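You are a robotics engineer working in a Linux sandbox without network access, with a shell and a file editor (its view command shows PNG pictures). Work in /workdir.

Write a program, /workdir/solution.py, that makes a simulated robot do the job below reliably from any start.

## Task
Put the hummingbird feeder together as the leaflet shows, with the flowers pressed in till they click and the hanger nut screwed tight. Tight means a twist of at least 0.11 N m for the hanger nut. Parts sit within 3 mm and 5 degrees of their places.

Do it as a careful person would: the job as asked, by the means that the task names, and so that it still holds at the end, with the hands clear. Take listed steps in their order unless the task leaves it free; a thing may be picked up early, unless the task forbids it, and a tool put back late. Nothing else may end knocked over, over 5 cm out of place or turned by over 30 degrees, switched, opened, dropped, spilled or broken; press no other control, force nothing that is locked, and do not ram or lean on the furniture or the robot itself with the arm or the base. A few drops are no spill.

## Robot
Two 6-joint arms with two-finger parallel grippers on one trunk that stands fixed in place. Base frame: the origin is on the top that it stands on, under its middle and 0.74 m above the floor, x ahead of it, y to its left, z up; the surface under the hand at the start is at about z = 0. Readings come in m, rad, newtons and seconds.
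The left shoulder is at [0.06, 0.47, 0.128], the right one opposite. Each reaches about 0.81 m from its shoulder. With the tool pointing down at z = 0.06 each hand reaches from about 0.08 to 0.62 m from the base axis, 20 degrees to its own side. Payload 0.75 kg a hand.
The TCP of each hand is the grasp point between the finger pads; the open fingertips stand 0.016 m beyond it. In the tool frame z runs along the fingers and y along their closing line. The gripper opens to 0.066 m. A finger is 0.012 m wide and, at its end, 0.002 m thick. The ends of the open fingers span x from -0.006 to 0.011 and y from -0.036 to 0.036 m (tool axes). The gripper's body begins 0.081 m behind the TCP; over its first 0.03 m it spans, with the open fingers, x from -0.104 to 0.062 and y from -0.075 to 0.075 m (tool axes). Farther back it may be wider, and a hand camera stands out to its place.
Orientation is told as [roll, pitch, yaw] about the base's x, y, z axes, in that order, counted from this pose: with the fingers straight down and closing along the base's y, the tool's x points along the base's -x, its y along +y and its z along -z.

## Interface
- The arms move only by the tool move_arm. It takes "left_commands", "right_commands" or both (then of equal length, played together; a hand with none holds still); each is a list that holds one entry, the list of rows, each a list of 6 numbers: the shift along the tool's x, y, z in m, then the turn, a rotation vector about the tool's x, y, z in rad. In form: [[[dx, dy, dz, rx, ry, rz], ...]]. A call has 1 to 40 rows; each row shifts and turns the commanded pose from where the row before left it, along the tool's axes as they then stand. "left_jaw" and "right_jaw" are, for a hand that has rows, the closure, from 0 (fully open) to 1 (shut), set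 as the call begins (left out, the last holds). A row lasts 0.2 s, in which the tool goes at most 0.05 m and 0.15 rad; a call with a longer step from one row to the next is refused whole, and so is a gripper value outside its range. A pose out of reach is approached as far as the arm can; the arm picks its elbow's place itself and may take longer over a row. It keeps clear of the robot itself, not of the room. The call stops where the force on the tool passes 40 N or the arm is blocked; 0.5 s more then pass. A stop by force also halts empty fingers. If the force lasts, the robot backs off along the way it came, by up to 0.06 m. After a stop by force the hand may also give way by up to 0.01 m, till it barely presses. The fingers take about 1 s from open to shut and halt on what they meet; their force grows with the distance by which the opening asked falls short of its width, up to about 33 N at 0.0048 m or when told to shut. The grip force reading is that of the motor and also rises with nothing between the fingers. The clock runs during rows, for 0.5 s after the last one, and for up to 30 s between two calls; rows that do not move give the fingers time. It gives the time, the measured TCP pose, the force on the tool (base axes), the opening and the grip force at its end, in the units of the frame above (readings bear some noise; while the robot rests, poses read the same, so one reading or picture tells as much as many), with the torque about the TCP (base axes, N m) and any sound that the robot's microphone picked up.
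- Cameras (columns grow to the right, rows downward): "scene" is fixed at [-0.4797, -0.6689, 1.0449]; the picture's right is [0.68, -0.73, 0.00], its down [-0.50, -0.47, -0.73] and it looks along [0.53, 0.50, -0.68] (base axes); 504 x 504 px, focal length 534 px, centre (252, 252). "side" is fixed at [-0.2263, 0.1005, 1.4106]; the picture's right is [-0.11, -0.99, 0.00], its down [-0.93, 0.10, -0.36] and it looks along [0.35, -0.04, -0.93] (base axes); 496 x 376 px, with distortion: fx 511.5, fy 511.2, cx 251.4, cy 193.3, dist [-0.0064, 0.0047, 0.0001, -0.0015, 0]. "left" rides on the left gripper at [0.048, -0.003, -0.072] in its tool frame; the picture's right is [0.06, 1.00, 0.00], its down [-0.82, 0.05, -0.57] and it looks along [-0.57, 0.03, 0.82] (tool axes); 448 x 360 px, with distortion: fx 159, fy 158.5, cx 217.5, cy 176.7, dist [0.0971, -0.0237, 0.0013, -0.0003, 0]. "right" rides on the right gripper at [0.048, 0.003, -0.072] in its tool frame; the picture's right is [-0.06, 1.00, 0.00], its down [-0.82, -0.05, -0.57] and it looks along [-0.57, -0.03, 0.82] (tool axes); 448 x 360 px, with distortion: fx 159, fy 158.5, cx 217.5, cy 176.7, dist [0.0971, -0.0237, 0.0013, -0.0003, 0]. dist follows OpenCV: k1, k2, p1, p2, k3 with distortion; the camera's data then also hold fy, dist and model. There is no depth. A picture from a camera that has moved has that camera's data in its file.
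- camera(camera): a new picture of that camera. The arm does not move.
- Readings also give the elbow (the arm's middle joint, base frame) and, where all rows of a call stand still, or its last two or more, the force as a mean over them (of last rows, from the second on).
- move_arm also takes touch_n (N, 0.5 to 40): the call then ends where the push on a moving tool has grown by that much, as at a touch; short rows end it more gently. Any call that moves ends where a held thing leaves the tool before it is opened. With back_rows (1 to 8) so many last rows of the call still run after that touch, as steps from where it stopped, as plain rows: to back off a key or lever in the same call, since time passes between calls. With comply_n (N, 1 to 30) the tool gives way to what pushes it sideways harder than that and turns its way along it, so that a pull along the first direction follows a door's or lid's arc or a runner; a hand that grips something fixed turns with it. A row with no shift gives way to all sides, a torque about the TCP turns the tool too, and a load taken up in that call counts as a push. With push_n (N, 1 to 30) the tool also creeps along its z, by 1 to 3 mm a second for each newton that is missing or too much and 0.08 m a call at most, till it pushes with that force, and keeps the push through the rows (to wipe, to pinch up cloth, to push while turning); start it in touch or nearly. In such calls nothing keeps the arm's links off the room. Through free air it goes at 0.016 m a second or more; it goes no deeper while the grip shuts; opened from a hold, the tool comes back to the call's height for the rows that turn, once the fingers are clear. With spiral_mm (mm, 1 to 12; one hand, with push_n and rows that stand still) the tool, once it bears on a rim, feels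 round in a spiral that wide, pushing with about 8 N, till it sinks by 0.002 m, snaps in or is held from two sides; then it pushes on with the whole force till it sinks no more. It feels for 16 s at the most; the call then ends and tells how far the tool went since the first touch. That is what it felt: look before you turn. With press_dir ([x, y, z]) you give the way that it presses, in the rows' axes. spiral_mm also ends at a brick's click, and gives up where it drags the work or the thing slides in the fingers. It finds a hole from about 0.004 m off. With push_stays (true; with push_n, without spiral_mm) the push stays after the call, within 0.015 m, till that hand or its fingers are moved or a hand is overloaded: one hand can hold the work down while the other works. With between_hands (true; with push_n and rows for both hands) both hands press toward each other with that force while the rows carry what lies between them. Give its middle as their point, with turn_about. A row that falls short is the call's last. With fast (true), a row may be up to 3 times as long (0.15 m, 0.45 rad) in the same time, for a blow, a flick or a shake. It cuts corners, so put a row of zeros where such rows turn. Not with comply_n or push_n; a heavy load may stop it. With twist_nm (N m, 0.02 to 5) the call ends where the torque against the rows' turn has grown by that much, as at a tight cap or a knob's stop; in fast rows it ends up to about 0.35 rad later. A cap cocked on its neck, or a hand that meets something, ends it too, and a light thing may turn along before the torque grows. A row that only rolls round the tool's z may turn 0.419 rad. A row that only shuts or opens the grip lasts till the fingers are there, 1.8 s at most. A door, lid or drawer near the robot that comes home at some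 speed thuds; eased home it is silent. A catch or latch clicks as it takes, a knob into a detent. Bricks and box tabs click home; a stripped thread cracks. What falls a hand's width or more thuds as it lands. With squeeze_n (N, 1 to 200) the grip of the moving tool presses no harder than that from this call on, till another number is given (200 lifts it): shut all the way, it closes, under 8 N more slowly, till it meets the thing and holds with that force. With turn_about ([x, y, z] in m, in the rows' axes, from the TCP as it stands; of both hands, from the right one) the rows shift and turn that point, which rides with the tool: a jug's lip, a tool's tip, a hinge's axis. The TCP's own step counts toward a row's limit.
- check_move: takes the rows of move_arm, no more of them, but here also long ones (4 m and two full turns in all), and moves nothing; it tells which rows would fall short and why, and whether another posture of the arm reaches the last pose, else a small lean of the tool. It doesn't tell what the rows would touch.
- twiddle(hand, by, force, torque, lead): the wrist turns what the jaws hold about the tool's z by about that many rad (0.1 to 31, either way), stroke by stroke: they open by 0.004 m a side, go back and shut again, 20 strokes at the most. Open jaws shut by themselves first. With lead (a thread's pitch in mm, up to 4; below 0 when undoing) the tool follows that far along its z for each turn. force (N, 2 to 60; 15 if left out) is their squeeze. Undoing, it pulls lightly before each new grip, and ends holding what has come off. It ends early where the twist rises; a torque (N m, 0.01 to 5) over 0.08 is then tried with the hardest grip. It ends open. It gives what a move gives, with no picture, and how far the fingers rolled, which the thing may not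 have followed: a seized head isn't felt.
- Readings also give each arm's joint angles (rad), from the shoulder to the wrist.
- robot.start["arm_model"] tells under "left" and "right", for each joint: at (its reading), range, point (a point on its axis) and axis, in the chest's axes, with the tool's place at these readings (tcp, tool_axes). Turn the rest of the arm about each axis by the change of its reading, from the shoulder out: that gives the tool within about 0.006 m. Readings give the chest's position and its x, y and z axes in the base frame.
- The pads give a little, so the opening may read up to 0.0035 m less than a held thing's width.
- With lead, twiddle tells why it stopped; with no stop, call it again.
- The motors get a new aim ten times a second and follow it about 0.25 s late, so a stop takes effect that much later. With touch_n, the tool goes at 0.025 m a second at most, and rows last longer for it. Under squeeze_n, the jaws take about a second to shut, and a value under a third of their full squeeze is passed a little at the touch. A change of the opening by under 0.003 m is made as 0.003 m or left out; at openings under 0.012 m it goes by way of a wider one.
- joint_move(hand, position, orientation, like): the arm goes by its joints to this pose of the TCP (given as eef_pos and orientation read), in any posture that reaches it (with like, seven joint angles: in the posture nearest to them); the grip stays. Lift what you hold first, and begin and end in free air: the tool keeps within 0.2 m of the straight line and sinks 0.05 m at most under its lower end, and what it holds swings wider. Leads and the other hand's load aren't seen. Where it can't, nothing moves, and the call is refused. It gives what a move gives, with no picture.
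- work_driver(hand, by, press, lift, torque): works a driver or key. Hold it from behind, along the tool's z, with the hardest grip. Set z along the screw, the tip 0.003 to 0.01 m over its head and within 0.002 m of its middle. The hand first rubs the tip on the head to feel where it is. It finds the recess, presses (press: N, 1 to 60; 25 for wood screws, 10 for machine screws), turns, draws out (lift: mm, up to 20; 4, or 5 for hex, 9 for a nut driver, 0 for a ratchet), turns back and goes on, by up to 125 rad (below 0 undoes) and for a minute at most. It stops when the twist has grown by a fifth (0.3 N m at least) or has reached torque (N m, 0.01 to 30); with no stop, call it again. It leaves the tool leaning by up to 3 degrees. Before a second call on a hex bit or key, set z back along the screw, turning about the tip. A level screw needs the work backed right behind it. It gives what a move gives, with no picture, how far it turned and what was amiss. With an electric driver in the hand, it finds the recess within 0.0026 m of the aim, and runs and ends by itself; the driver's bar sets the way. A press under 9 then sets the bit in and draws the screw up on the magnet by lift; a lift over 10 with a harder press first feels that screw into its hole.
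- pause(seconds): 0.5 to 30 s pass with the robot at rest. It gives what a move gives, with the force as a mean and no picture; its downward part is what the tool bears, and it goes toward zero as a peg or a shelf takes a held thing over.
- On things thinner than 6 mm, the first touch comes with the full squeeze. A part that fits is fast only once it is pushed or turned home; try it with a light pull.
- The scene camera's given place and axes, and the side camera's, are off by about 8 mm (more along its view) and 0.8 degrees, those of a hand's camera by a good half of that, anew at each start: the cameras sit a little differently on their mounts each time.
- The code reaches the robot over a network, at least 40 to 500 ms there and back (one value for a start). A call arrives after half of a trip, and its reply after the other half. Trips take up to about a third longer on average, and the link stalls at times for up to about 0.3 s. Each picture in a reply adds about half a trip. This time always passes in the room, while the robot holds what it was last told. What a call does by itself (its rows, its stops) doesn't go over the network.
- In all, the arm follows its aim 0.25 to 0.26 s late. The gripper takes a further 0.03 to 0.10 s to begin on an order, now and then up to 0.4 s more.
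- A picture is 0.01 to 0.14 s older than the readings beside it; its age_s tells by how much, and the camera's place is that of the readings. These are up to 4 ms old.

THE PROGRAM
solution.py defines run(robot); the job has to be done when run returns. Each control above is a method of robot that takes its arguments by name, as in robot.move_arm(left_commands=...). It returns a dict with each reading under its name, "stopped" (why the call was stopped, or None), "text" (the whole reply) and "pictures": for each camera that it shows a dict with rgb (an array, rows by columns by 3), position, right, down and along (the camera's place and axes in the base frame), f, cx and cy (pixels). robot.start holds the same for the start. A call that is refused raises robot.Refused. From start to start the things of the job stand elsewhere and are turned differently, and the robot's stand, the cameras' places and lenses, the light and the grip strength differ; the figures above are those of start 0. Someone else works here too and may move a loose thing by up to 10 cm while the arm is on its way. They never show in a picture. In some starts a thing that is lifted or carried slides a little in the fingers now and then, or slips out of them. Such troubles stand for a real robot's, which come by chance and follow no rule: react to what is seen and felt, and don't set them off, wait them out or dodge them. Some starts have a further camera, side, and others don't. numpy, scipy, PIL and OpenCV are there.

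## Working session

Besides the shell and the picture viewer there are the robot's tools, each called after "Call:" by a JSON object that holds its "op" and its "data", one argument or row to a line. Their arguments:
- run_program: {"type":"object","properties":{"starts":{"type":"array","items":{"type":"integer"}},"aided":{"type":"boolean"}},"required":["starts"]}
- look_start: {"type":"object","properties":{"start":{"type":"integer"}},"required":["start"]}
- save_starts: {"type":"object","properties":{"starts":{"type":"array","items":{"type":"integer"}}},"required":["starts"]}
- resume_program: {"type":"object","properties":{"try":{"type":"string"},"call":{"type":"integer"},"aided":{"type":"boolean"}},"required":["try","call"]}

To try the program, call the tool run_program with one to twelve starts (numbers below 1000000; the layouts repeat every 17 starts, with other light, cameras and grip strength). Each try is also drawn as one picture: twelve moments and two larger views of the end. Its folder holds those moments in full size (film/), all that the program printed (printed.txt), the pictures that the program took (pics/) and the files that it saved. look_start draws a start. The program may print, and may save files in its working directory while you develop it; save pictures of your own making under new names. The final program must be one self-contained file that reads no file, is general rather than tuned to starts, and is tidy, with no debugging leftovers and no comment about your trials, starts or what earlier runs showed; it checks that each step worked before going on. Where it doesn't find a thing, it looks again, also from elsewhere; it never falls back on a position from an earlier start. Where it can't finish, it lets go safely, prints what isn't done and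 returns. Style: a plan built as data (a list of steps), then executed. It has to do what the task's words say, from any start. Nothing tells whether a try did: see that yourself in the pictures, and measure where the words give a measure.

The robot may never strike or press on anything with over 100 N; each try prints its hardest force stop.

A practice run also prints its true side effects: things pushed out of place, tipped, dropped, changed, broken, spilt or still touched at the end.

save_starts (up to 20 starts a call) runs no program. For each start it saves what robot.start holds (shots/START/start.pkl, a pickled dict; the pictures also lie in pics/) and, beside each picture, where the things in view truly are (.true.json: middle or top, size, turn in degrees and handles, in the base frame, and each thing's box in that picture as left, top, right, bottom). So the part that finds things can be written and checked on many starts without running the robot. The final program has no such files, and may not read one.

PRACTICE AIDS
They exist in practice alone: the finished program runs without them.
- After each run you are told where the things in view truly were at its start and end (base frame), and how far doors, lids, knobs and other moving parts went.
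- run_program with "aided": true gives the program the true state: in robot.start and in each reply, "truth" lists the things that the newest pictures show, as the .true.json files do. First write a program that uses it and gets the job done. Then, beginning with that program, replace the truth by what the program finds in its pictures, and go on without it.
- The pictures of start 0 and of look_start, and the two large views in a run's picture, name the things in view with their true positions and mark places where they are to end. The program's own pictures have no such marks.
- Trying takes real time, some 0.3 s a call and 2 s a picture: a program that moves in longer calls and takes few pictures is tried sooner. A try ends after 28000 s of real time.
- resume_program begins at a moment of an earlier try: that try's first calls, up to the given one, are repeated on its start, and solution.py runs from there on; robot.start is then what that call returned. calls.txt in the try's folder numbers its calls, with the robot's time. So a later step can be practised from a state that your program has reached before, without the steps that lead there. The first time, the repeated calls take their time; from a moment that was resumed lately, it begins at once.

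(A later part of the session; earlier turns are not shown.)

Call:
{"op": "run_program", "data": {
  "starts": [61,62,64,66,69,71,73,74,75,76,77,78],
  "aided": true
}}

```text
start 61: the program ran to its end; ended at 1273 s after 904 calls; force stops 0; side effects: none; picture: runs/039_start61/film.png
truly, at the start (base frame, m): feeder basin middle [0.351, 0.037, 0.097], turned -99.0 degrees; feeder cover middle [0.224, 0.286, 0.014], turned -3.0 degrees; nectar tube middle [0.475, 0.333, 0.043], turned 176.0 degrees; tube stopper middle [0.325, 0.453, 0.009], turned 12.0 degrees; rain shade middle [0.392, -0.18, 0.021], turned 95.0 degrees; ant moat middle [0.168, -0.344, 0.011], turned 53.0 degrees; feeding flower middle [0.177, 0.173, 0.013], turned 7.0 degrees; feeding flower middle [0.201, -0.414, 0.013], turned 99.0 degrees; feeding flower middle [0.209, -0.074, 0.013], turned -24.0 degrees; feeding flower middle [0.27, -0.421, 0.013], turned 92.0 degrees; feeding flower middle [0.511, -0.109, 0.013], turned -74.0 degrees; hanger nut middle [0.096, -0.282, 0.014], turned 108.0 degrees; flower rack middle [0.26, -0.185, 0.011], turned -90.0 degrees; leaflet middle [0.63, 0.159, 0.133], turned -92.0 degrees
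truly, at the end (base frame, m): feeder basin middle [0.337, 0.066, 0.097], turned 75.0 degrees; feeder cover middle [0.338, 0.064, 0.032], turned -70.0 degrees; nectar tube middle [0.337, 0.065, 0.073], turned 127.0 degrees; tube stopper middle [0.338, 0.065, 0.117], turned 101.0 degrees; rain shade middle [0.337, 0.066, 0.139], turned 88.0 degrees; ant moat middle [0.337, 0.065, 0.171], turned -84.0 degrees; feeding flower middle [0.311, 0.024, 0.033], turned 138.0 degrees; feeding flower middle [0.292, 0.078, 0.033], turned -88.0 degrees; feeding flower middle [0.336, 0.112, 0.033], turned 92.0 degrees; feeding flower middle [0.367, 0.026, 0.033], turned 92.0 degrees; feeding flower middle [0.383, 0.08, 0.033], turned 67.0 degrees; hanger nut middle [0.337, 0.065, 0.2], turned -72.0 degrees
#549 Setback: the nut slipped out of the fingers
The feeder is put together.

start 62: the program ran to its end; ended at 1513 s after 960 calls; force stops 0; side effects: none; picture: runs/039_start62/film.png
truly, at the start (base frame, m): feeder basin middle [0.38, 0.022, 0.097], turned -97.0 degrees; feeder cover middle [0.17, 0.227, 0.014], turned -75.0 degrees; nectar tube middle [0.37, 0.271, 0.043], turned 50.0 degrees; tube stopper middle [0.328, 0.411, 0.009], turned 78.0 degrees; rain shade middle [0.562, -0.252, 0.021], turned 12.0 degrees; ant moat middle [0.364, -0.324, 0.011], turned -164.0 degrees; feeding flower middle [0.225, 0.063, 0.013], turned -82.0 degrees; feeding flower middle [0.349, -0.201, 0.013], turned -49.0 degrees; feeding flower middle [0.187, -0.171, 0.013], turned 50.0 degrees; feeding flower middle [0.307, -0.451, 0.013], turned -21.0 degrees; feeding flower middle [0.17, -0.269, 0.009], turned -9.0 degrees; hanger nut middle [0.067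, -0.282, 0.014], turned -93.0 degrees; flower rack middle [0.253, -0.206, 0.011], turned -89.0 degrees; leaflet middle [0.624, 0.231, 0.133], turned -86.0 degrees
truly, at the end (base frame, m): feeder basin middle [0.375, 0.127, 0.097], turned 97.0 degrees; feeder cover middle [0.376, 0.127, 0.032], turned 167.0 degrees; nectar tube middle [0.376, 0.127, 0.073], turned 64.0 degrees; tube stopper middle [0.376, 0.126, 0.117], turned 70.0 degrees; rain shade middle [0.376, 0.126, 0.139], turned 46.0 degrees; ant moat middle [0.376, 0.127, 0.171], turned -32.0 degrees; feeding flower middle [0.365, 0.08, 0.033], turned 121.0 degrees; feeding flower middle [0.357, 0.171, 0.033], turned 149.0 degrees; feeding flower middle [0.412, 0.159, 0.033], turned 88.0 degrees; feeding flower middle [0.328, 0.123, 0.033], turned -103.0 degrees; feeding flower middle [0.417, 0.102, 0.033], turned -35.0 degrees; hanger nut middle [0.375, 0.126, 0.2], turned 123.0 degrees
#355 Setback: the left arm was stopped on its way
#392 Setback: the tube slipped out of the fingers
#650 Setback: the nut slipped out of the fingers
The feeder is put together.

start 64: the program ran to its end; ended at 1096 s after 835 calls; force stops 0; side effects: none; picture: runs/039_start64/film.png
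truly, at the start (base frame, m): feeder basin middle [0.336, -0.05, 0.097], turned -88.0 degrees; feeder cover middle [0.241, 0.206, 0.014], turned -178.0 degrees; nectar tube middle [0.371, 0.099, 0.043], turned -129.0 degrees; tube stopper middle [0.328, 0.406, 0.009], turned -105.0 degrees; rain shade middle [0.375, -0.288, 0.021], turned -172.0 degrees; ant moat middle [0.2, -0.508, 0.011], turned 71.0 degrees; feeding flower middle [0.204, -0.391, 0.013], turned -120.0 degrees; feeding flower middle [0.175, 0.014, 0.013], turned -40.0 degrees; feeding flower middle [0.383, -0.463, 0.013], turned -60.0 degrees; feeding flower middle [0.118, -0.357, 0.013], turned 74.0 degrees; feeding flower middle [0.269, -0.45, 0.013], turned -23.0 degrees; hanger nut middle [0.196, -0.088, 0.014], turned 96.0 degrees; flower rack middle [0.21, -0.235, 0.011], turned -90.0 degrees; leaflet middle [0.56, 0.065, 0.133], turned -89.0 degrees
truly, at the end (base frame, m): feeder basin middle [0.353, -0.086, 0.097], turned -169.0 degrees; feeder cover middle [0.354, -0.086, 0.032], turned -169.0 degrees; nectar tube middle [0.354, -0.085, 0.073], turned -175.0 degrees; tube stopper middle [0.354, -0.085, 0.117], turned -109.0 degrees; rain shade middle [0.354, -0.085, 0.139], turned 176.0 degrees; ant moat middle [0.354, -0.085, 0.171], turned -13.0 degrees; feeding flower middle [0.312, -0.109, 0.033], turned 115.0 degrees; feeding flower middle [0.401, -0.092, 0.033], turned -44.0 degrees; feeding flower middle [0.363, -0.133, 0.033], turned 164.0 degrees; feeding flower middle [0.374, -0.042, 0.033], turned 76.0 degrees; feeding flower middle [0.319, -0.053, 0.033], turned 54.0 degrees; hanger nut middle [0.354, -0.085, 0.2], turned 31.0 degrees; flower rack middle [0.21, -0.235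, 0.011], turned -90.0 degrees
The feeder is put together.

start 66: the program ran to its end; ended at 1203 s after 877 calls; force stops 0; side effects: none; picture: runs/039_start66/film.png
truly, at the start (base frame, m): feeder basin middle [0.34, 0.127, 0.097], turned -98.0 degrees; feeder cover middle [0.372, 0.387, 0.014], turned -44.0 degrees; nectar tube middle [0.224, 0.394, 0.043], turned 136.0 degrees; tube stopper middle [0.116, 0.258, 0.009], turned 10.0 degrees; rain shade middle [0.582, -0.097, 0.021], turned 82.0 degrees; ant moat middle [0.43, -0.242, 0.011], turned 21.0 degrees; feeding flower middle [0.185, 0.149, 0.013], turned -66.0 degrees; feeding flower middle [0.167, -0.121, 0.013], turned -60.0 degrees; feeding flower middle [0.508, 0.023, 0.013], turned 10.0 degrees; feeding flower middle [0.314, -0.203, 0.013], turned -151.0 degrees; feeding flower middle [0.338, -0.143, 0.013], turned -158.0 degrees; hanger nut middle [0.101, -0.157, 0.014], turned 104.0 degrees; flower rack middle [0.26, -0.085, 0.011], turned -90.0 degrees; leaflet middle [0.613, 0.328, 0.133], turned -89.0 degrees
truly, at the end (base frame, m): feeder basin middle [0.339, 0.132, 0.097], turned 16.0 degrees; feeder cover middle [0.34, 0.132, 0.032], turned 13.0 degrees; nectar tube middle [0.339, 0.132, 0.073], turned -155.0 degrees; tube stopper middle [0.339, 0.132, 0.117], turned 134.0 degrees; rain shade middle [0.339, 0.132, 0.139], turned 129.0 degrees; ant moat middle [0.339, 0.132, 0.171], turned 9.0 degrees; feeding flower middle [0.292, 0.136, 0.033], turned 66.0 degrees; feeding flower middle [0.329, 0.179, 0.033], turned -30.0 degrees; feeding flower middle [0.376, 0.101, 0.033], turned -145.0 degrees; feeding flower middle [0.321, 0.088, 0.033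], turned 127.0 degrees; feeding flower middle [0.381, 0.157, 0.033], turned 156.0 degrees; hanger nut middle [0.339, 0.132, 0.2], turned -64.0 degrees
The feeder is put together.

start 69: the program ran to its end; ended at 1101 s after 815 calls; force stops 0; side effects: none; picture: runs/039_start69/film.png
truly, at the start (base frame, m): feeder basin middle [0.355, -0.141, 0.097], turned -90.0 degrees; feeder cover middle [0.373, 0.092, 0.014], turned -126.0 degrees; nectar tube middle [0.183, 0.058, 0.043], turned -111.0 degrees; tube stopper middle [0.205, 0.238, 0.009], turned -110.0 degrees; rain shade middle [0.524, -0.349, 0.021], turned -91.0 degrees; ant moat middle [0.361, -0.496, 0.011], turned 85.0 degrees; feeding flower middle [0.172, -0.094, 0.013], turned 96.0 degrees; feeding flower middle [0.42, -0.521, 0.013], turned 0.0 degrees; feeding flower middle [0.465, -0.476, 0.013], turned 167.0 degrees; feeding flower middle [0.478, -0.231, 0.013], turned 109.0 degrees; feeding flower middle [0.345, -0.298, 0.013], turned -17.0 degrees; hanger nut middle [0.076, -0.239, 0.014], turned -168.0 degrees; flower rack middle [0.248, -0.341, 0.011], turned -89.0 degrees; leaflet middle [0.657, 0.032, 0.133], turned -91.0 degrees
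truly, at the end (base frame, m): feeder basin middle [0.354, -0.14, 0.097], turned -97.0 degrees; feeder cover middle [0.356, -0.14, 0.032], turned -169.0 degrees; nectar tube middle [0.355, -0.14, 0.073], turned -159.0 degrees; tube stopper middle [0.355, -0.14, 0.117], turned -14.0 degrees; rain shade middle [0.354, -0.14, 0.139], turned -83.0 degrees; ant moat middle [0.354, -0.14, 0.171], turned 128.0 degrees; feeding flower middle [0.365, -0.187, 0.033], turned 66.0 degrees; feeding flower middle [0.403, -0.145, 0.033], turned -115.0 degrees; feeding flower middle [0.314, -0.163, 0.033], turned 125.0 degrees; feeding flower middle [0.32, -0.107, 0.033], turned 73.0 degrees; feeding flower middle [0.376, -0.096, 0.033], turned 44.0 degrees; hanger nut middle [0.354, -0.139, 0.2], turned -153.0 degrees; flower rack middle [0.248, -0.341, 0.011], turned -89.0 degrees
The feeder is put together.

start 71: the program ran to its end; ended at 1508 s after 1058 calls; force stops 1, the hardest at 40 N; side effects: none; picture: runs/039_start71/film.png
truly, at the start (base frame, m): feeder basin middle [0.394, -0.064, 0.097], turned -75.0 degrees; feeder cover middle [0.167, 0.26, 0.014], turned -112.0 degrees; nectar tube middle [0.344, 0.299, 0.043], turned -81.0 degrees; tube stopper middle [0.355, 0.139, 0.009], turned 0.0 degrees; rain shade middle [0.53, -0.296, 0.021], turned -103.0 degrees; ant moat middle [0.063, -0.231, 0.011], turned 80.0 degrees; feeding flower middle [0.31, -0.394, 0.013], turned 168.0 degrees; feeding flower middle [0.321, -0.524, 0.013], turned -73.0 degrees; feeding flower middle [0.47, -0.444, 0.013], turned -168.0 degrees; feeding flower middle [0.205, -0.186, 0.013], turned 91.0 degrees; feeding flower middle [0.342, -0.327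, 0.013], turned -167.0 degrees; hanger nut middle [0.412, -0.507, 0.014], turned -11.0 degrees; flower rack middle [0.26, -0.285, 0.011], turned -90.0 degrees; leaflet middle [0.651, 0.091, 0.133], turned -87.0 degrees
truly, at the end (base frame, m): feeder basin middle [0.397, -0.135, 0.097], turned -2.0 degrees; feeder cover middle [0.397, -0.136, 0.032], turned -3.0 degrees; nectar tube middle [0.396, -0.136, 0.073], turned -162.0 degrees; tube stopper middle [0.396, -0.135, 0.117], turned -19.0 degrees; rain shade middle [0.397, -0.136, 0.139], turned -167.0 degrees; ant moat middle [0.397, -0.136, 0.171], turned -37.0 degrees; feeding flower middle [0.423, -0.176, 0.033], turned 138.0 degrees; feeding flower middle [0.399, -0.088, 0.033], turned -32.0 degrees; feeding flower middle [0.352, -0.119, 0.033], turned -69.0 degrees; feeding flower middle [0.443, -0.124, 0.033], turned 112.0 degrees; feeding flower middle [0.367, -0.173, 0.033], turned 40.0 degrees; hanger nut middle [0.397, -0.135, 0.2], turned 146.0 degrees; flower rack middle [0.26, -0.285, 0.011], turned -90.0 degrees
#212 Setback: the cover doesn't go in
#968 Setback: the push on the nut was stopped
The feeder is put together.

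start 73: the program ran to its end; ended at 1307 s after 998 calls; force stops 0; side effects: none; picture: runs/039_start73/film.png
truly, at the start (base frame, m): feeder basin middle [0.333, 0.029, 0.097], turned -98.0 degrees; feeder cover middle [0.197, 0.243, 0.014], turned 79.0 degrees; nectar tube middle [0.203, 0.453, 0.043], turned -178.0 degrees; tube stopper middle [0.345, 0.458, 0.009], turned -86.0 degrees; rain shade middle [0.496, -0.204, 0.021], turned 88.0 degrees; ant moat middle [0.343, -0.364, 0.011], turned -7.0 degrees; feeding flower middle [0.171, -0.364, 0.013], turned 55.0 degrees; feeding flower middle [0.183, -0.001, 0.013], turned 47.0 degrees; feeding flower middle [0.203, -0.225, 0.013], turned 35.0 degrees; feeding flower middle [0.193, -0.126, 0.013], turned 19.0 degrees; feeding flower middle [0.312, -0.218, 0.013], turned 41.0 degrees; hanger nut middle [0.247, -0.4, 0.014], turned 144.0 degrees; flower rack middle [0.26, -0.185, 0.011], turned -90.0 degrees; leaflet middle [0.619, 0.239, 0.133], turned -83.0 degrees
truly, at the end (base frame, m): feeder basin middle [0.327, 0.076, 0.097], turned -27.0 degrees; feeder cover middle [0.326, 0.076, 0.032], turned -175.0 degrees; nectar tube middle [0.326, 0.076, 0.073], turned -72.0 degrees; tube stopper middle [0.326, 0.077, 0.117], turned 9.0 degrees; rain shade middle [0.326, 0.076, 0.139], turned 99.0 degrees; ant moat middle [0.326, 0.076, 0.171], turned -149.0 degrees; feeding flower middle [0.281, 0.058, 0.033], turned -112.0 degrees; feeding flower middle [0.294, 0.112, 0.033], turned 128.0 degrees; feeding flower middle [0.33, 0.028, 0.033], turned -59.0 degrees; feeding flower middle [0.351, 0.117, 0.033], turned -73.0 degrees; feeding flower middle [0.372, 0.065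, 0.033], turned 24.0 degrees; hanger nut middle [0.326, 0.077, 0.2], turned 111.0 degrees
#254 Setback: the flower doesn't go in
The feeder is put together.

start 74: the program ran to its end; ended at 1175 s after 918 calls; force stops 0; side effects: none; picture: runs/039_start74/film.png
truly, at the start (base frame, m): feeder basin middle [0.251, -0.03, 0.097], turned -86.0 degrees; feeder cover middle [0.215, 0.181, 0.014], turned -88.0 degrees; nectar tube middle [0.045, 0.14, 0.043], turned 150.0 degrees; tube stopper middle [0.129, 0.339, 0.009], turned -43.0 degrees; rain shade middle [0.439, -0.259, 0.021], turned -99.0 degrees; ant moat middle [0.408, -0.395, 0.011], turned 24.0 degrees; feeding flower middle [0.119, -0.065, 0.013], turned -6.0 degrees; feeding flower middle [0.301, -0.405, 0.013], turned -70.0 degrees; feeding flower middle [0.066, -0.206, 0.013], turned 16.0 degrees; feeding flower middle [0.071, -0.318, 0.013], turned -64.0 degrees; feeding flower middle [0.308, -0.48, 0.013], turned 123.0 degrees; hanger nut middle [0.001, -0.305, 0.014], turned -3.0 degrees; leaflet middle [0.496, 0.145, 0.133], turned -91.0 degrees; flower rack middle [0.16, -0.235, 0.011], turned -90.0 degrees
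truly, at the end (base frame, m): feeder basin middle [0.25, -0.031, 0.097], turned 34.0 degrees; feeder cover middle [0.25, -0.03, 0.032], turned 32.0 degrees; nectar tube middle [0.25, -0.03, 0.073], turned -65.0 degrees; tube stopper middle [0.25, -0.031, 0.117], turned -177.0 degrees; rain shade middle [0.25, -0.031, 0.139], turned 33.0 degrees; ant moat middle [0.25, -0.031, 0.171], turned 111.0 degrees; feeding flower middle [0.203, -0.042, 0.033], turned 146.0 degrees; feeding flower middle [0.246, -0.078, 0.033], turned 85.0 degrees; feeding flower middle [0.281, 0.006, 0.033], turned 89.0 degrees; feeding flower middle [0.294, -0.049, 0.033], turned -155.0 degrees; feeding flower middle [0.225, 0.01, 0.033], turned 172.0 degrees; hanger nut middle [0.25, -0.031, 0.2], turned 56.0 degrees; flower rack middle [0.16, -0.235, 0.011], turned -90.0 degrees
#501 Setback: the right arm has no free way
The feeder is put together.

start 75: the program ran to its end; ended at 1262 s after 868 calls; force stops 0; side effects: none; picture: runs/039_start75/film.png
truly, at the start (base frame, m): feeder basin middle [0.37, 0.02, 0.097], turned -95.0 degrees; feeder cover middle [0.439, 0.382, 0.014], turned -1.0 degrees; nectar tube middle [0.398, 0.229, 0.043], turned -171.0 degrees; tube stopper middle [0.269, 0.39, 0.009], turned -156.0 degrees; rain shade middle [0.457, -0.182, 0.021], turned 89.0 degrees; ant moat middle [0.275, -0.33, 0.011], turned 90.0 degrees; feeding flower middle [0.12, -0.224, 0.013], turned 36.0 degrees; feeding flower middle [0.269, -0.254, 0.013], turned -105.0 degrees; feeding flower middle [0.217, -0.392, 0.013], turned -69.0 degrees; feeding flower middle [0.207, -0.002, 0.013], turned -2.0 degrees; feeding flower middle [0.454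, -0.316, 0.013], turned 66.0 degrees; hanger nut middle [0.345, -0.45, 0.014], turned -56.0 degrees; flower rack middle [0.202, -0.173, 0.011], turned -75.0 degrees; leaflet middle [0.644, 0.142, 0.133], turned -88.0 degrees
truly, at the end (base frame, m): feeder basin middle [0.329, 0.074, 0.097], turned -171.0 degrees; feeder cover middle [0.331, 0.074, 0.032], turned -97.0 degrees; nectar tube middle [0.331, 0.073, 0.073], turned 158.0 degrees; tube stopper middle [0.331, 0.074, 0.117], turned 55.0 degrees; rain shade middle [0.33, 0.074, 0.139], turned 83.0 degrees; ant moat middle [0.33, 0.073, 0.171], turned -114.0 degrees; feeding flower middle [0.351, 0.117, 0.033], turned -178.0 degrees; feeding flower middle [0.289, 0.051, 0.033], turned 89.0 degrees; feeding flower middle [0.34, 0.027, 0.033], turned -115.0 degrees; feeding flower middle [0.378, 0.068, 0.033], turned -43.0 degrees; feeding flower middle [0.296, 0.107, 0.033], turned -153.0 degrees; hanger nut middle [0.33, 0.074, 0.2], turned 111.0 degrees
The feeder is put together.

start 76: the program ran to its end; ended at 1310 s after 919 calls; force stops 0; side effects: none; picture: runs/039_start76/film.png
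truly, at the start (base frame, m): feeder basin middle [0.355, 0.059, 0.097], turned -90.0 degrees; feeder cover middle [0.251, 0.307, 0.014], turned -93.0 degrees; nectar tube middle [0.106, 0.314, 0.043], turned 65.0 degrees; tube stopper middle [0.448, 0.207, 0.009], turned -124.0 degrees; rain shade middle [0.512, -0.173, 0.021], turned -118.0 degrees; ant moat middle [0.473, -0.359, 0.011], turned 119.0 degrees; feeding flower middle [0.194, 0.053, 0.013], turned -4.0 degrees; feeding flower middle [0.481, 0.11, 0.013], turned 12.0 degrees; feeding flower middle [0.327, -0.165, 0.013], turned 76.0 degrees; feeding flower middle [0.219, -0.289, 0.013], turned 108.0 degrees; feeding flower middle [0.175, -0.175, 0.013], turned -100.0 degrees; hanger nut middle [0.303, -0.351, 0.014], turned -141.0 degrees; flower rack middle [0.207, -0.122, 0.011], turned -70.0 degrees; leaflet middle [0.64, 0.293, 0.133], turned -89.0 degrees
truly, at the end (base frame, m): feeder basin middle [0.35, 0.09, 0.097], turned 83.0 degrees; feeder cover middle [0.351, 0.089, 0.032], turned 83.0 degrees; nectar tube middle [0.351, 0.088, 0.073], turned 141.0 degrees; tube stopper middle [0.35, 0.088, 0.117], turned -150.0 degrees; rain shade middle [0.35, 0.089, 0.139], turned -110.0 degrees; ant moat middle [0.35, 0.089, 0.171], turned -134.0 degrees; feeding flower middle [0.393, 0.112, 0.033], turned -19.0 degrees; feeding flower middle [0.331, 0.045, 0.033], turned 160.0 degrees; feeding flower middle [0.342, 0.136, 0.033], turned -103.0 degrees; feeding flower middle [0.303, 0.094, 0.033], turned -33.0 degrees; feeding flower middle [0.386, 0.056, 0.033], turned 18.0 degrees; hanger nut middle [0.35, 0.089, 0.2], turned -67.0 degrees
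The feeder is put together.

start 77: the program ran to its end; ended at 1307 s after 816 calls; force stops 0; side effects: none; picture: runs/039_start77/film.png
truly, at the start (base frame, m): feeder basin middle [0.376, 0.133, 0.097], turned -90.0 degrees; feeder cover middle [0.228, 0.368, 0.014], turned 97.0 degrees; nectar tube middle [0.314, 0.544, 0.043], turned 180.0 degrees; tube stopper middle [0.363, 0.353, 0.009], turned -120.0 degrees; rain shade middle [0.53, -0.181, 0.021], turned -76.0 degrees; ant moat middle [0.507, -0.012, 0.011], turned -151.0 degrees; feeding flower middle [0.161, 0.04, 0.013], turned -85.0 degrees; feeding flower middle [0.261, -0.27, 0.013], turned -178.0 degrees; feeding flower middle [0.434, -0.028, 0.013], turned 174.0 degrees; feeding flower middle [0.153, -0.241, 0.013], turned 106.0 degrees; feeding flower middle [0.224, 0.093, 0.013], turned 57.0 degrees; hanger nut middle [0.429, -0.347, 0.014], turned -44.0 degrees; flower rack middle [0.227, -0.123, 0.011], turned -102.0 degrees; leaflet middle [0.656, 0.338, 0.133], turned -89.0 degrees
truly, at the end (base frame, m): feeder basin middle [0.373, 0.126, 0.097], turned -34.0 degrees; feeder cover middle [0.371, 0.126, 0.032], turned 176.0 degrees; nectar tube middle [0.37, 0.126, 0.073], turned 135.0 degrees; tube stopper middle [0.371, 0.127, 0.117], turned -151.0 degrees; rain shade middle [0.372, 0.127, 0.139], turned -75.0 degrees; ant moat middle [0.371, 0.126, 0.171], turned -124.0 degrees; feeding flower middle [0.402, 0.163, 0.033], turned 13.0 degrees; feeding flower middle [0.416, 0.108, 0.033], turned -142.0 degrees; feeding flower middle [0.368, 0.078, 0.033], turned -81.0 degrees; feeding flower middle [0.325, 0.115, 0.033], turned -117.0 degrees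; feeding flower middle [0.346, 0.167, 0.033], turned -12.0 degrees; hanger nut middle [0.372, 0.127, 0.2], turned 125.0 degrees
#425 Setback: the right arm was stopped on its way
The feeder is put together.

start 78: the program ran to its end; ended at 1365 s after 835 calls; force stops 0; side effects: none; picture: runs/039_start78/film.png
truly, at the start (base frame, m): feeder basin middle [0.351, 0.037, 0.097], turned -99.0 degrees; feeder cover middle [0.224, 0.286, 0.014], turned -3.0 degrees; nectar tube middle [0.475, 0.333, 0.043], turned 176.0 degrees; tube stopper middle [0.325, 0.453, 0.009], turned 12.0 degrees; rain shade middle [0.392, -0.18, 0.021], turned 95.0 degrees; ant moat middle [0.168, -0.345, 0.011], turned 53.0 degrees; feeding flower middle [0.177, 0.173, 0.013], turned 7.0 degrees; feeding flower middle [0.201, -0.414, 0.013], turned 99.0 degrees; feeding flower middle [0.209, -0.074, 0.013], turned -24.0 degrees; feeding flower middle [0.27, -0.421, 0.013], turned 92.0 degrees; feeding flower middle [0.511, -0.109, 0.013], turned -74.0 degrees; hanger nut middle [0.096, -0.282, 0.014], turned 108.0 degrees; flower rack middle [0.26, -0.185, 0.011], turned -90.0 degrees; leaflet middle [0.63, 0.159, 0.133], turned -92.0 degrees
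truly, at the end (base frame, m): feeder basin middle [0.355, 0.093, 0.097], turned 72.0 degrees; feeder cover middle [0.356, 0.092, 0.032], turned -74.0 degrees; nectar tube middle [0.356, 0.092, 0.073], turned 129.0 degrees; tube stopper middle [0.355, 0.092, 0.117], turned -134.0 degrees; rain shade middle [0.355, 0.091, 0.139], turned 90.0 degrees; ant moat middle [0.355, 0.092, 0.171], turned -128.0 degrees; feeding flower middle [0.326, 0.054, 0.033], turned 170.0 degrees; feeding flower middle [0.311, 0.109, 0.033], turned -79.0 degrees; feeding flower middle [0.358, 0.14, 0.033], turned 75.0 degrees; feeding flower middle [0.383, 0.052, 0.033], turned 89.0 degrees; feeding flower middle [0.402, 0.105, 0.033], turned 62.0 degrees; hanger nut middle [0.355, 0.092, 0.2], turned 113.0 degrees
The feeder is put together.
```

```bash
cd /workdir/dev && for s in 61 62 64 66 69 71 73 74 75 76 77 78; do echo "== $s strokes $(grep -c STROKE ../runs/039_start$s/detail.txt)"; grep STROKE ../runs/039_start$s/detail.txt | tail -n 1 | sed 's/nut@basin.*sup/sup/' | awk '{s=""; for(i=NF-16;i<=NF;i++) if(i>0) s=s" "$i; print s}' | cut -c1-260; done; python3 t53.py 039_start{61,62,64,66,69,71,73,74,75,76,77,78}
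```

```text
== 61 strokes 14
 2519:170/177(23,217.5,3.0) 2523:104/226(24,217.5,3.0) 2528:75/228(24,217.5,3.0) 2529:416/309(23,217.5,3.0) 2529:366/281(24,217.4,3.0) 2529:-129/-19(22,217.4,3.0) sup 0.91/1.00 TRUE [337, 65, 200] foot 0.182 tilt 0 75.0
== 62 strokes 14
 2350:95/220(25,217.7,2.9) 2355:62/219(22,217.8,2.9) 2359:107/185(23,217.7,2.9) 2360:498/308(23,217.8,3.1) 2360:417/265(22,217.8,3.1) 2358:-91/-5(30,217.7,3.1) sup 0.89/1.00 TRUE [375, 126, 200] foot 0.182 tilt 0 97.0
== 64 strokes 14
 2435:289/236(22,217.9,3.0) 2435:388/240(29,217.8,3.6) 2435:328/220(29,217.8,3.6) 2434:419/271(28,216.9,4.3) 2434:399/251(29,216.9,4.3) 2434:120/43(20,216.9,3.6) sup 0.93/1.00 TRUE [354, -85, 200] foot 0.182 tilt 0 -167.0
== 66 strokes 14
 2429:61/219(26,218.1,2.9) 2433:107/220(25,218.1,2.9) 2438:69/188(25,218.1,2.9) 2439:462/365(25,218.1,3.1) 2439:412/325(25,218.1,3.2) 2438:-138/-4(23,218.1,3.0) sup 0.90/1.00 TRUE [339, 132, 201] foot 0.182 tilt 0 16.0
== 69 strokes 14
 2451:105/239(30,218.4,2.7) 2456:84/233(30,218.4,2.7) 2458:303/267(26,218.3,3.0) 2458:505/323(27,218.2,3.6) 2458:473/288(28,218.2,3.6) 2458:69/70(30,217.9,3.0) sup 0.91/1.00 TRUE [355, -139, 200] foot 0.182 tilt 0 -97.0
== 71 strokes 14
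 2483:304/223(22,217.0,2.9) 2483:335/222(20,217.0,3.0) 2482:224/152(19,216.9,3.0) 2482:475/207(26,216.9,3.2) 2482:362/144(26,216.8,3.2) 2478:-36/-51(21,216.8,3.2) sup 0.80/1.00 TRUE [397, -135, 200] foot 0.182 tilt 0 -2.0
== 73 strokes 14
 2413:120/244(25,218.1,2.7) 2417:150/232(25,218.1,2.7) 2422:80/244(25,218.1,2.7) 2424:547/328(26,218.1,2.9) 2424:437/298(26,218.1,2.9) 2421:-121/48(25,218.1,2.9) sup 0.89/1.00 TRUE [326, 77, 200] foot 0.182 tilt 0 -27.0
== 74 strokes 14
 2337:110/263(32,219.4,2.7) 2342:110/194(32,219.4,2.7) 2346:198/211(31,219.3,2.7) 2346:467/331(28,219.2,3.1) 2347:447/301(29,219.1,3.1) 2346:-112/25(24,219.1,2.7) sup 0.96/1.00 TRUE [250, -31, 200] foot 0.182 tilt 0 34.0
== 75 strokes 14
 2393:77/130(27,217.7,2.9) 2397:87/140(30,218.1,2.9) 2402:85/114(30,218.0,2.9) 2403:489/269(30,218.1,3.1) 2403:442/234(30,218.1,3.1) 2402:-137/-29(22,218.1,2.9) sup 0.84/1.00 TRUE [330, 74, 201] foot 0.182 tilt 0 -171.0
== 76 strokes 14
 2534:128/273(27,216.0,2.9) 2539:101/264(24,216.0,2.9) 2544:119/264(28,216.0,2.9) 2545:473/425(28,216.0,2.9) 2545:398/415(28,216.0,2.9) 2543:-162/105(21,215.9,2.9) sup 0.92/1.00 TRUE [350, 89, 200] foot 0.182 tilt 0 83.0
== 77 strokes 14
 2380:131/231(25,217.4,2.7) 2384:147/230(25,217.4,2.7) 2389:132/226(24,217.3,3.1) 2390:520/348(26,217.3,3.1) 2390:362/309(26,217.3,3.1) 2388:-115/24(24,217.3,3.1) sup 0.91/1.00 TRUE [372, 127, 200] foot 0.182 tilt 0 -34.0
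== 78 strokes 14
 2385:133/276(27,217.2,2.8) 2390:122/212(27,217.4,2.8) 2395:151/211(27,217.4,2.8) 2396:551/381(28,217.4,2.9) 2396:472/351(27,217.4,2.9) 2393:-116/44(20,217.4,2.9) sup 0.94/1.00 TRUE [355, 92, 200] foot 0.182 tilt 0 72.0
```

View /tmp/a.png

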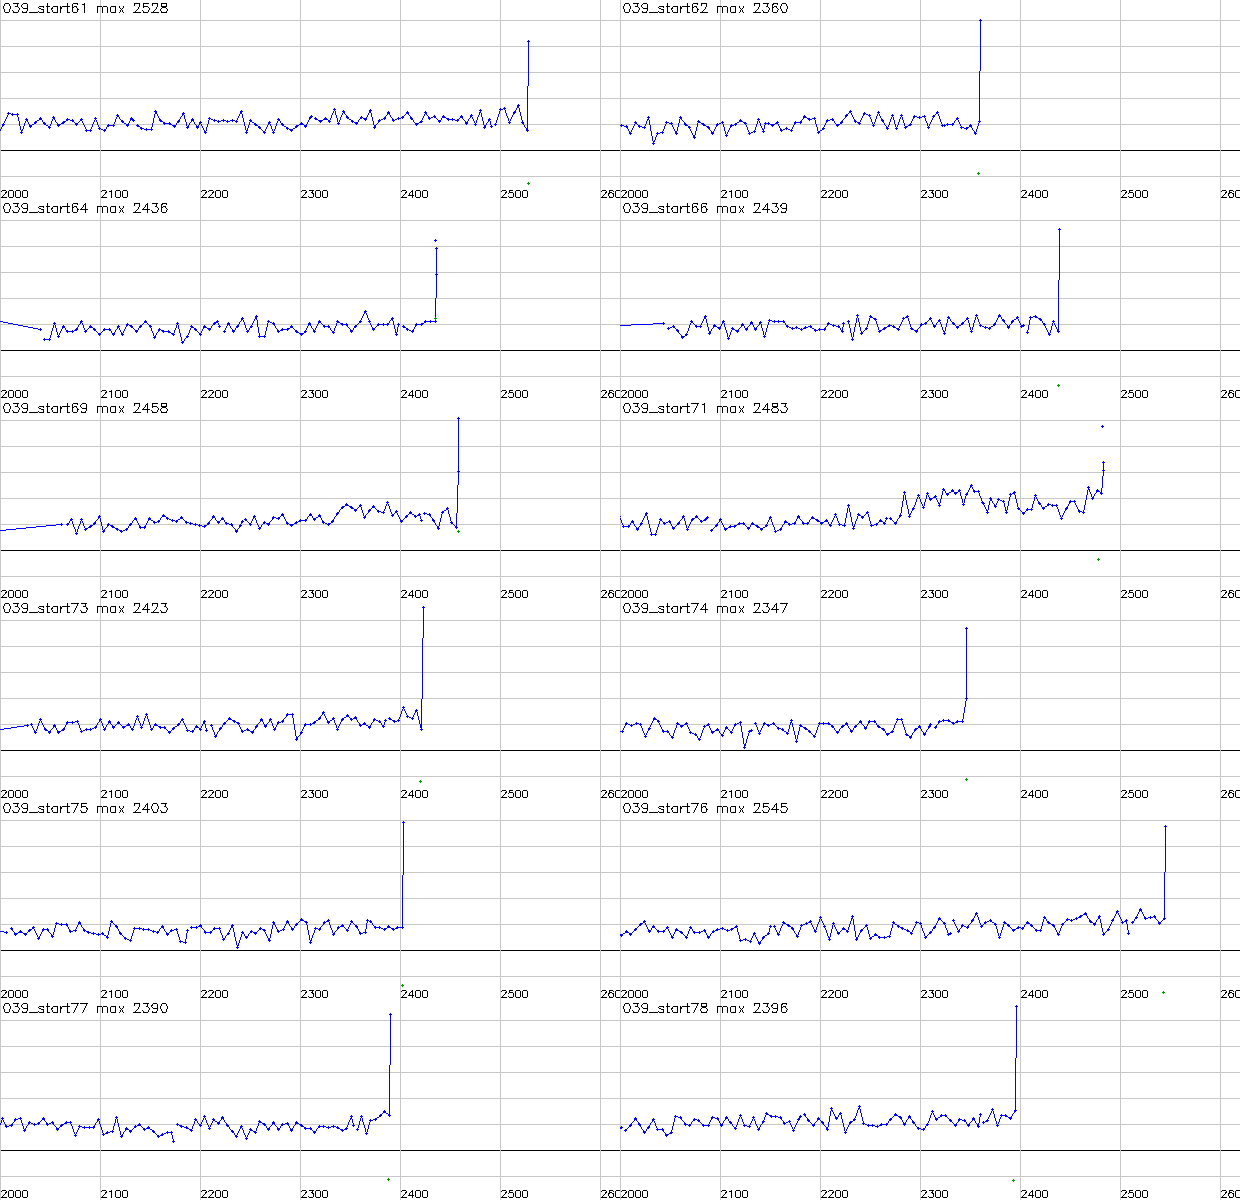

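```bash
cd /workdir/dev; ls src; wc -l src/*; grep -n "def \|^class " src/85_job.py
```

```text
00_head.py
10_geometry.py
20_kinematics.py
29_shapes_head.py
30_shapes_core.py
31_shapes.py
40_picture.py
45_match.py
50_world.py
60_space.py
70_arm.py
75_survey.py
80_grasps.py
85_job.py
90_plan.py
    16 src/00_head.py
   123 src/10_geometry.py
    61 src/20_kinematics.py
     8 src/29_shapes_head.py
   136 src/30_shapes_core.py
    32 src/31_shapes.py
   148 src/40_picture.py
   154 src/45_match.py
   404 src/50_world.py
   154 src/60_space.py
   223 src/70_arm.py
    62 src/75_survey.py
   274 src/80_grasps.py
   482 src/85_job.py
    60 src/90_plan.py
  2337 total
9:def next_peck(misses):
11:    def catch(spots):
18:class Job:
21:    def __init__(self, robot):
26:    def other(self, arm):
29:    def park(self, arm):
35:    def look_round(self):
56:    def views(self, point, far, count):
61:            def cost(option):
72:    def look_from(self, arm, q):
77:    def search(self, thing):
95:    def find(self, thing):
99:    def study(self, thing):
109:    def approach(self, thing, seat):
146:    def grip(self, thing, seat):
165:    def check_hold(self, arm, thing):
171:    def lift(self, arm, thing):
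179:    def let_go(self, arm, thing):
183:    def put_down(self, arm, thing, frame):
196:    def best_frame(self, arm, thing, seat):
207:    def sight(self, arm, thing, above):
228:    def carry(self, arm, thing, seat):
244:    def move_feeder(self, shift):
256:    def bring(self, thing):
276:    def over_seat(self, thing, tool=None):
281:    def tool_over_seat(self, thing, offset):
284:    def peck(self, arm, thing, offset, depth):
293:    def enter(self, arm, thing, rim):
311:    def descend(self, arm, thing):
313:        def height():
326:    def leave(self, arm, thing, holder):
337:    def stack(self, kind):
345:    def push_home(self, arm, point, forces):
354:    def poke(self, flower):
368:    def plant(self):
385:    def make_room(self):
392:    def sound(self, arm, nut):
400:    def take_eye(self, arm, nut):
413:    def stroke(self, arm, nut):
433:    def screw(self):
452:    def start_afresh(self):
456:    def recover(self):
472:    def inspect(self):
477:    def clear_hands(self):
481:    def planted(self):
```

```bash
cd /workdir/dev; cat src/00_head.py src/90_plan.py
```

```text
"""Assembles a hummingbird feeder with two arms and their hand cameras.

Models of the parts are fitted to the hand cameras' pictures. One Kalman filter holds the parts' poses together with
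the arms' errors, so every look also calibrates the arms. Grasps and paths are searched for against that model.
"""

from dataclasses import dataclass
from itertools import product
from typing import Callable

import cv2
import numpy as np
from scipy.sparse.csgraph import dijkstra
from scipy.spatial.distance import cdist
from scipy.spatial.transform import Rotation

# ---------------------------------------------------------------- the plan

@dataclass
class Step:
    """Something to do, and a test of whether it is done; with no test, it is done once it has gone through."""
    name: str
    do: Callable
    done: Callable = None
    tries: int = 6
    needed: bool = True


def stacking(kind, name):
    return Step(name, lambda job: job.stack(kind), lambda job: job.world[kind].done)


PLAN = [
    Step('find the parts', Job.look_round, tries=2),
    stacking('cover', 'put the cover on the basin'),
    *[Step(f'press in flower {k} of 5', Job.plant, lambda job, k=k: job.planted() >= k) for k in range(1, 6)],
    stacking('tube', 'put the tube into the collar'),
    stacking('stopper', 'put the stopper into the tube'),
    stacking('shade', 'put the rain shade on'),
    Step('move the feeder within reach from above', Job.make_room, tries=2, needed=False),
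    stacking('moat', 'put the ant moat on'),
    Step('screw the hanger nut tight', Job.screw, lambda job: job.world['nut'].done),
    Step('look the feeder over', Job.inspect, tries=2, needed=False),
]


def attempt(action, *arguments):
    """Whether an action goes through without a setback."""
    try:
        action(*arguments)
    except Setback as setback:
        print(f'Setback: {setback}')
        return False
    return True


def carry_out(job, step):
    job.start_afresh()
    for _ in range(step.tries):
        through = attempt(step.do, job)
        if not through:
            any(attempt(job.recover) for _ in range(3))
        if step.done(job) if step.done else through:
            return True
    return False


def run(robot):
    job = Job(robot)
    for k, step in enumerate(PLAN):
        if not carry_out(job, step) and step.needed:
            attempt(job.clear_hands)
            print('Not done:', '; '.join(left.name for left in PLAN[k:] if left.needed))
            return
    astray = [thing.kind for thing in job.world.things if not (thing.sure if thing.kind == 'basin' else seated(thing))]
    print(f'Not seen in place: {", ".join(astray)}' if astray else 'The feeder is put together.')
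```

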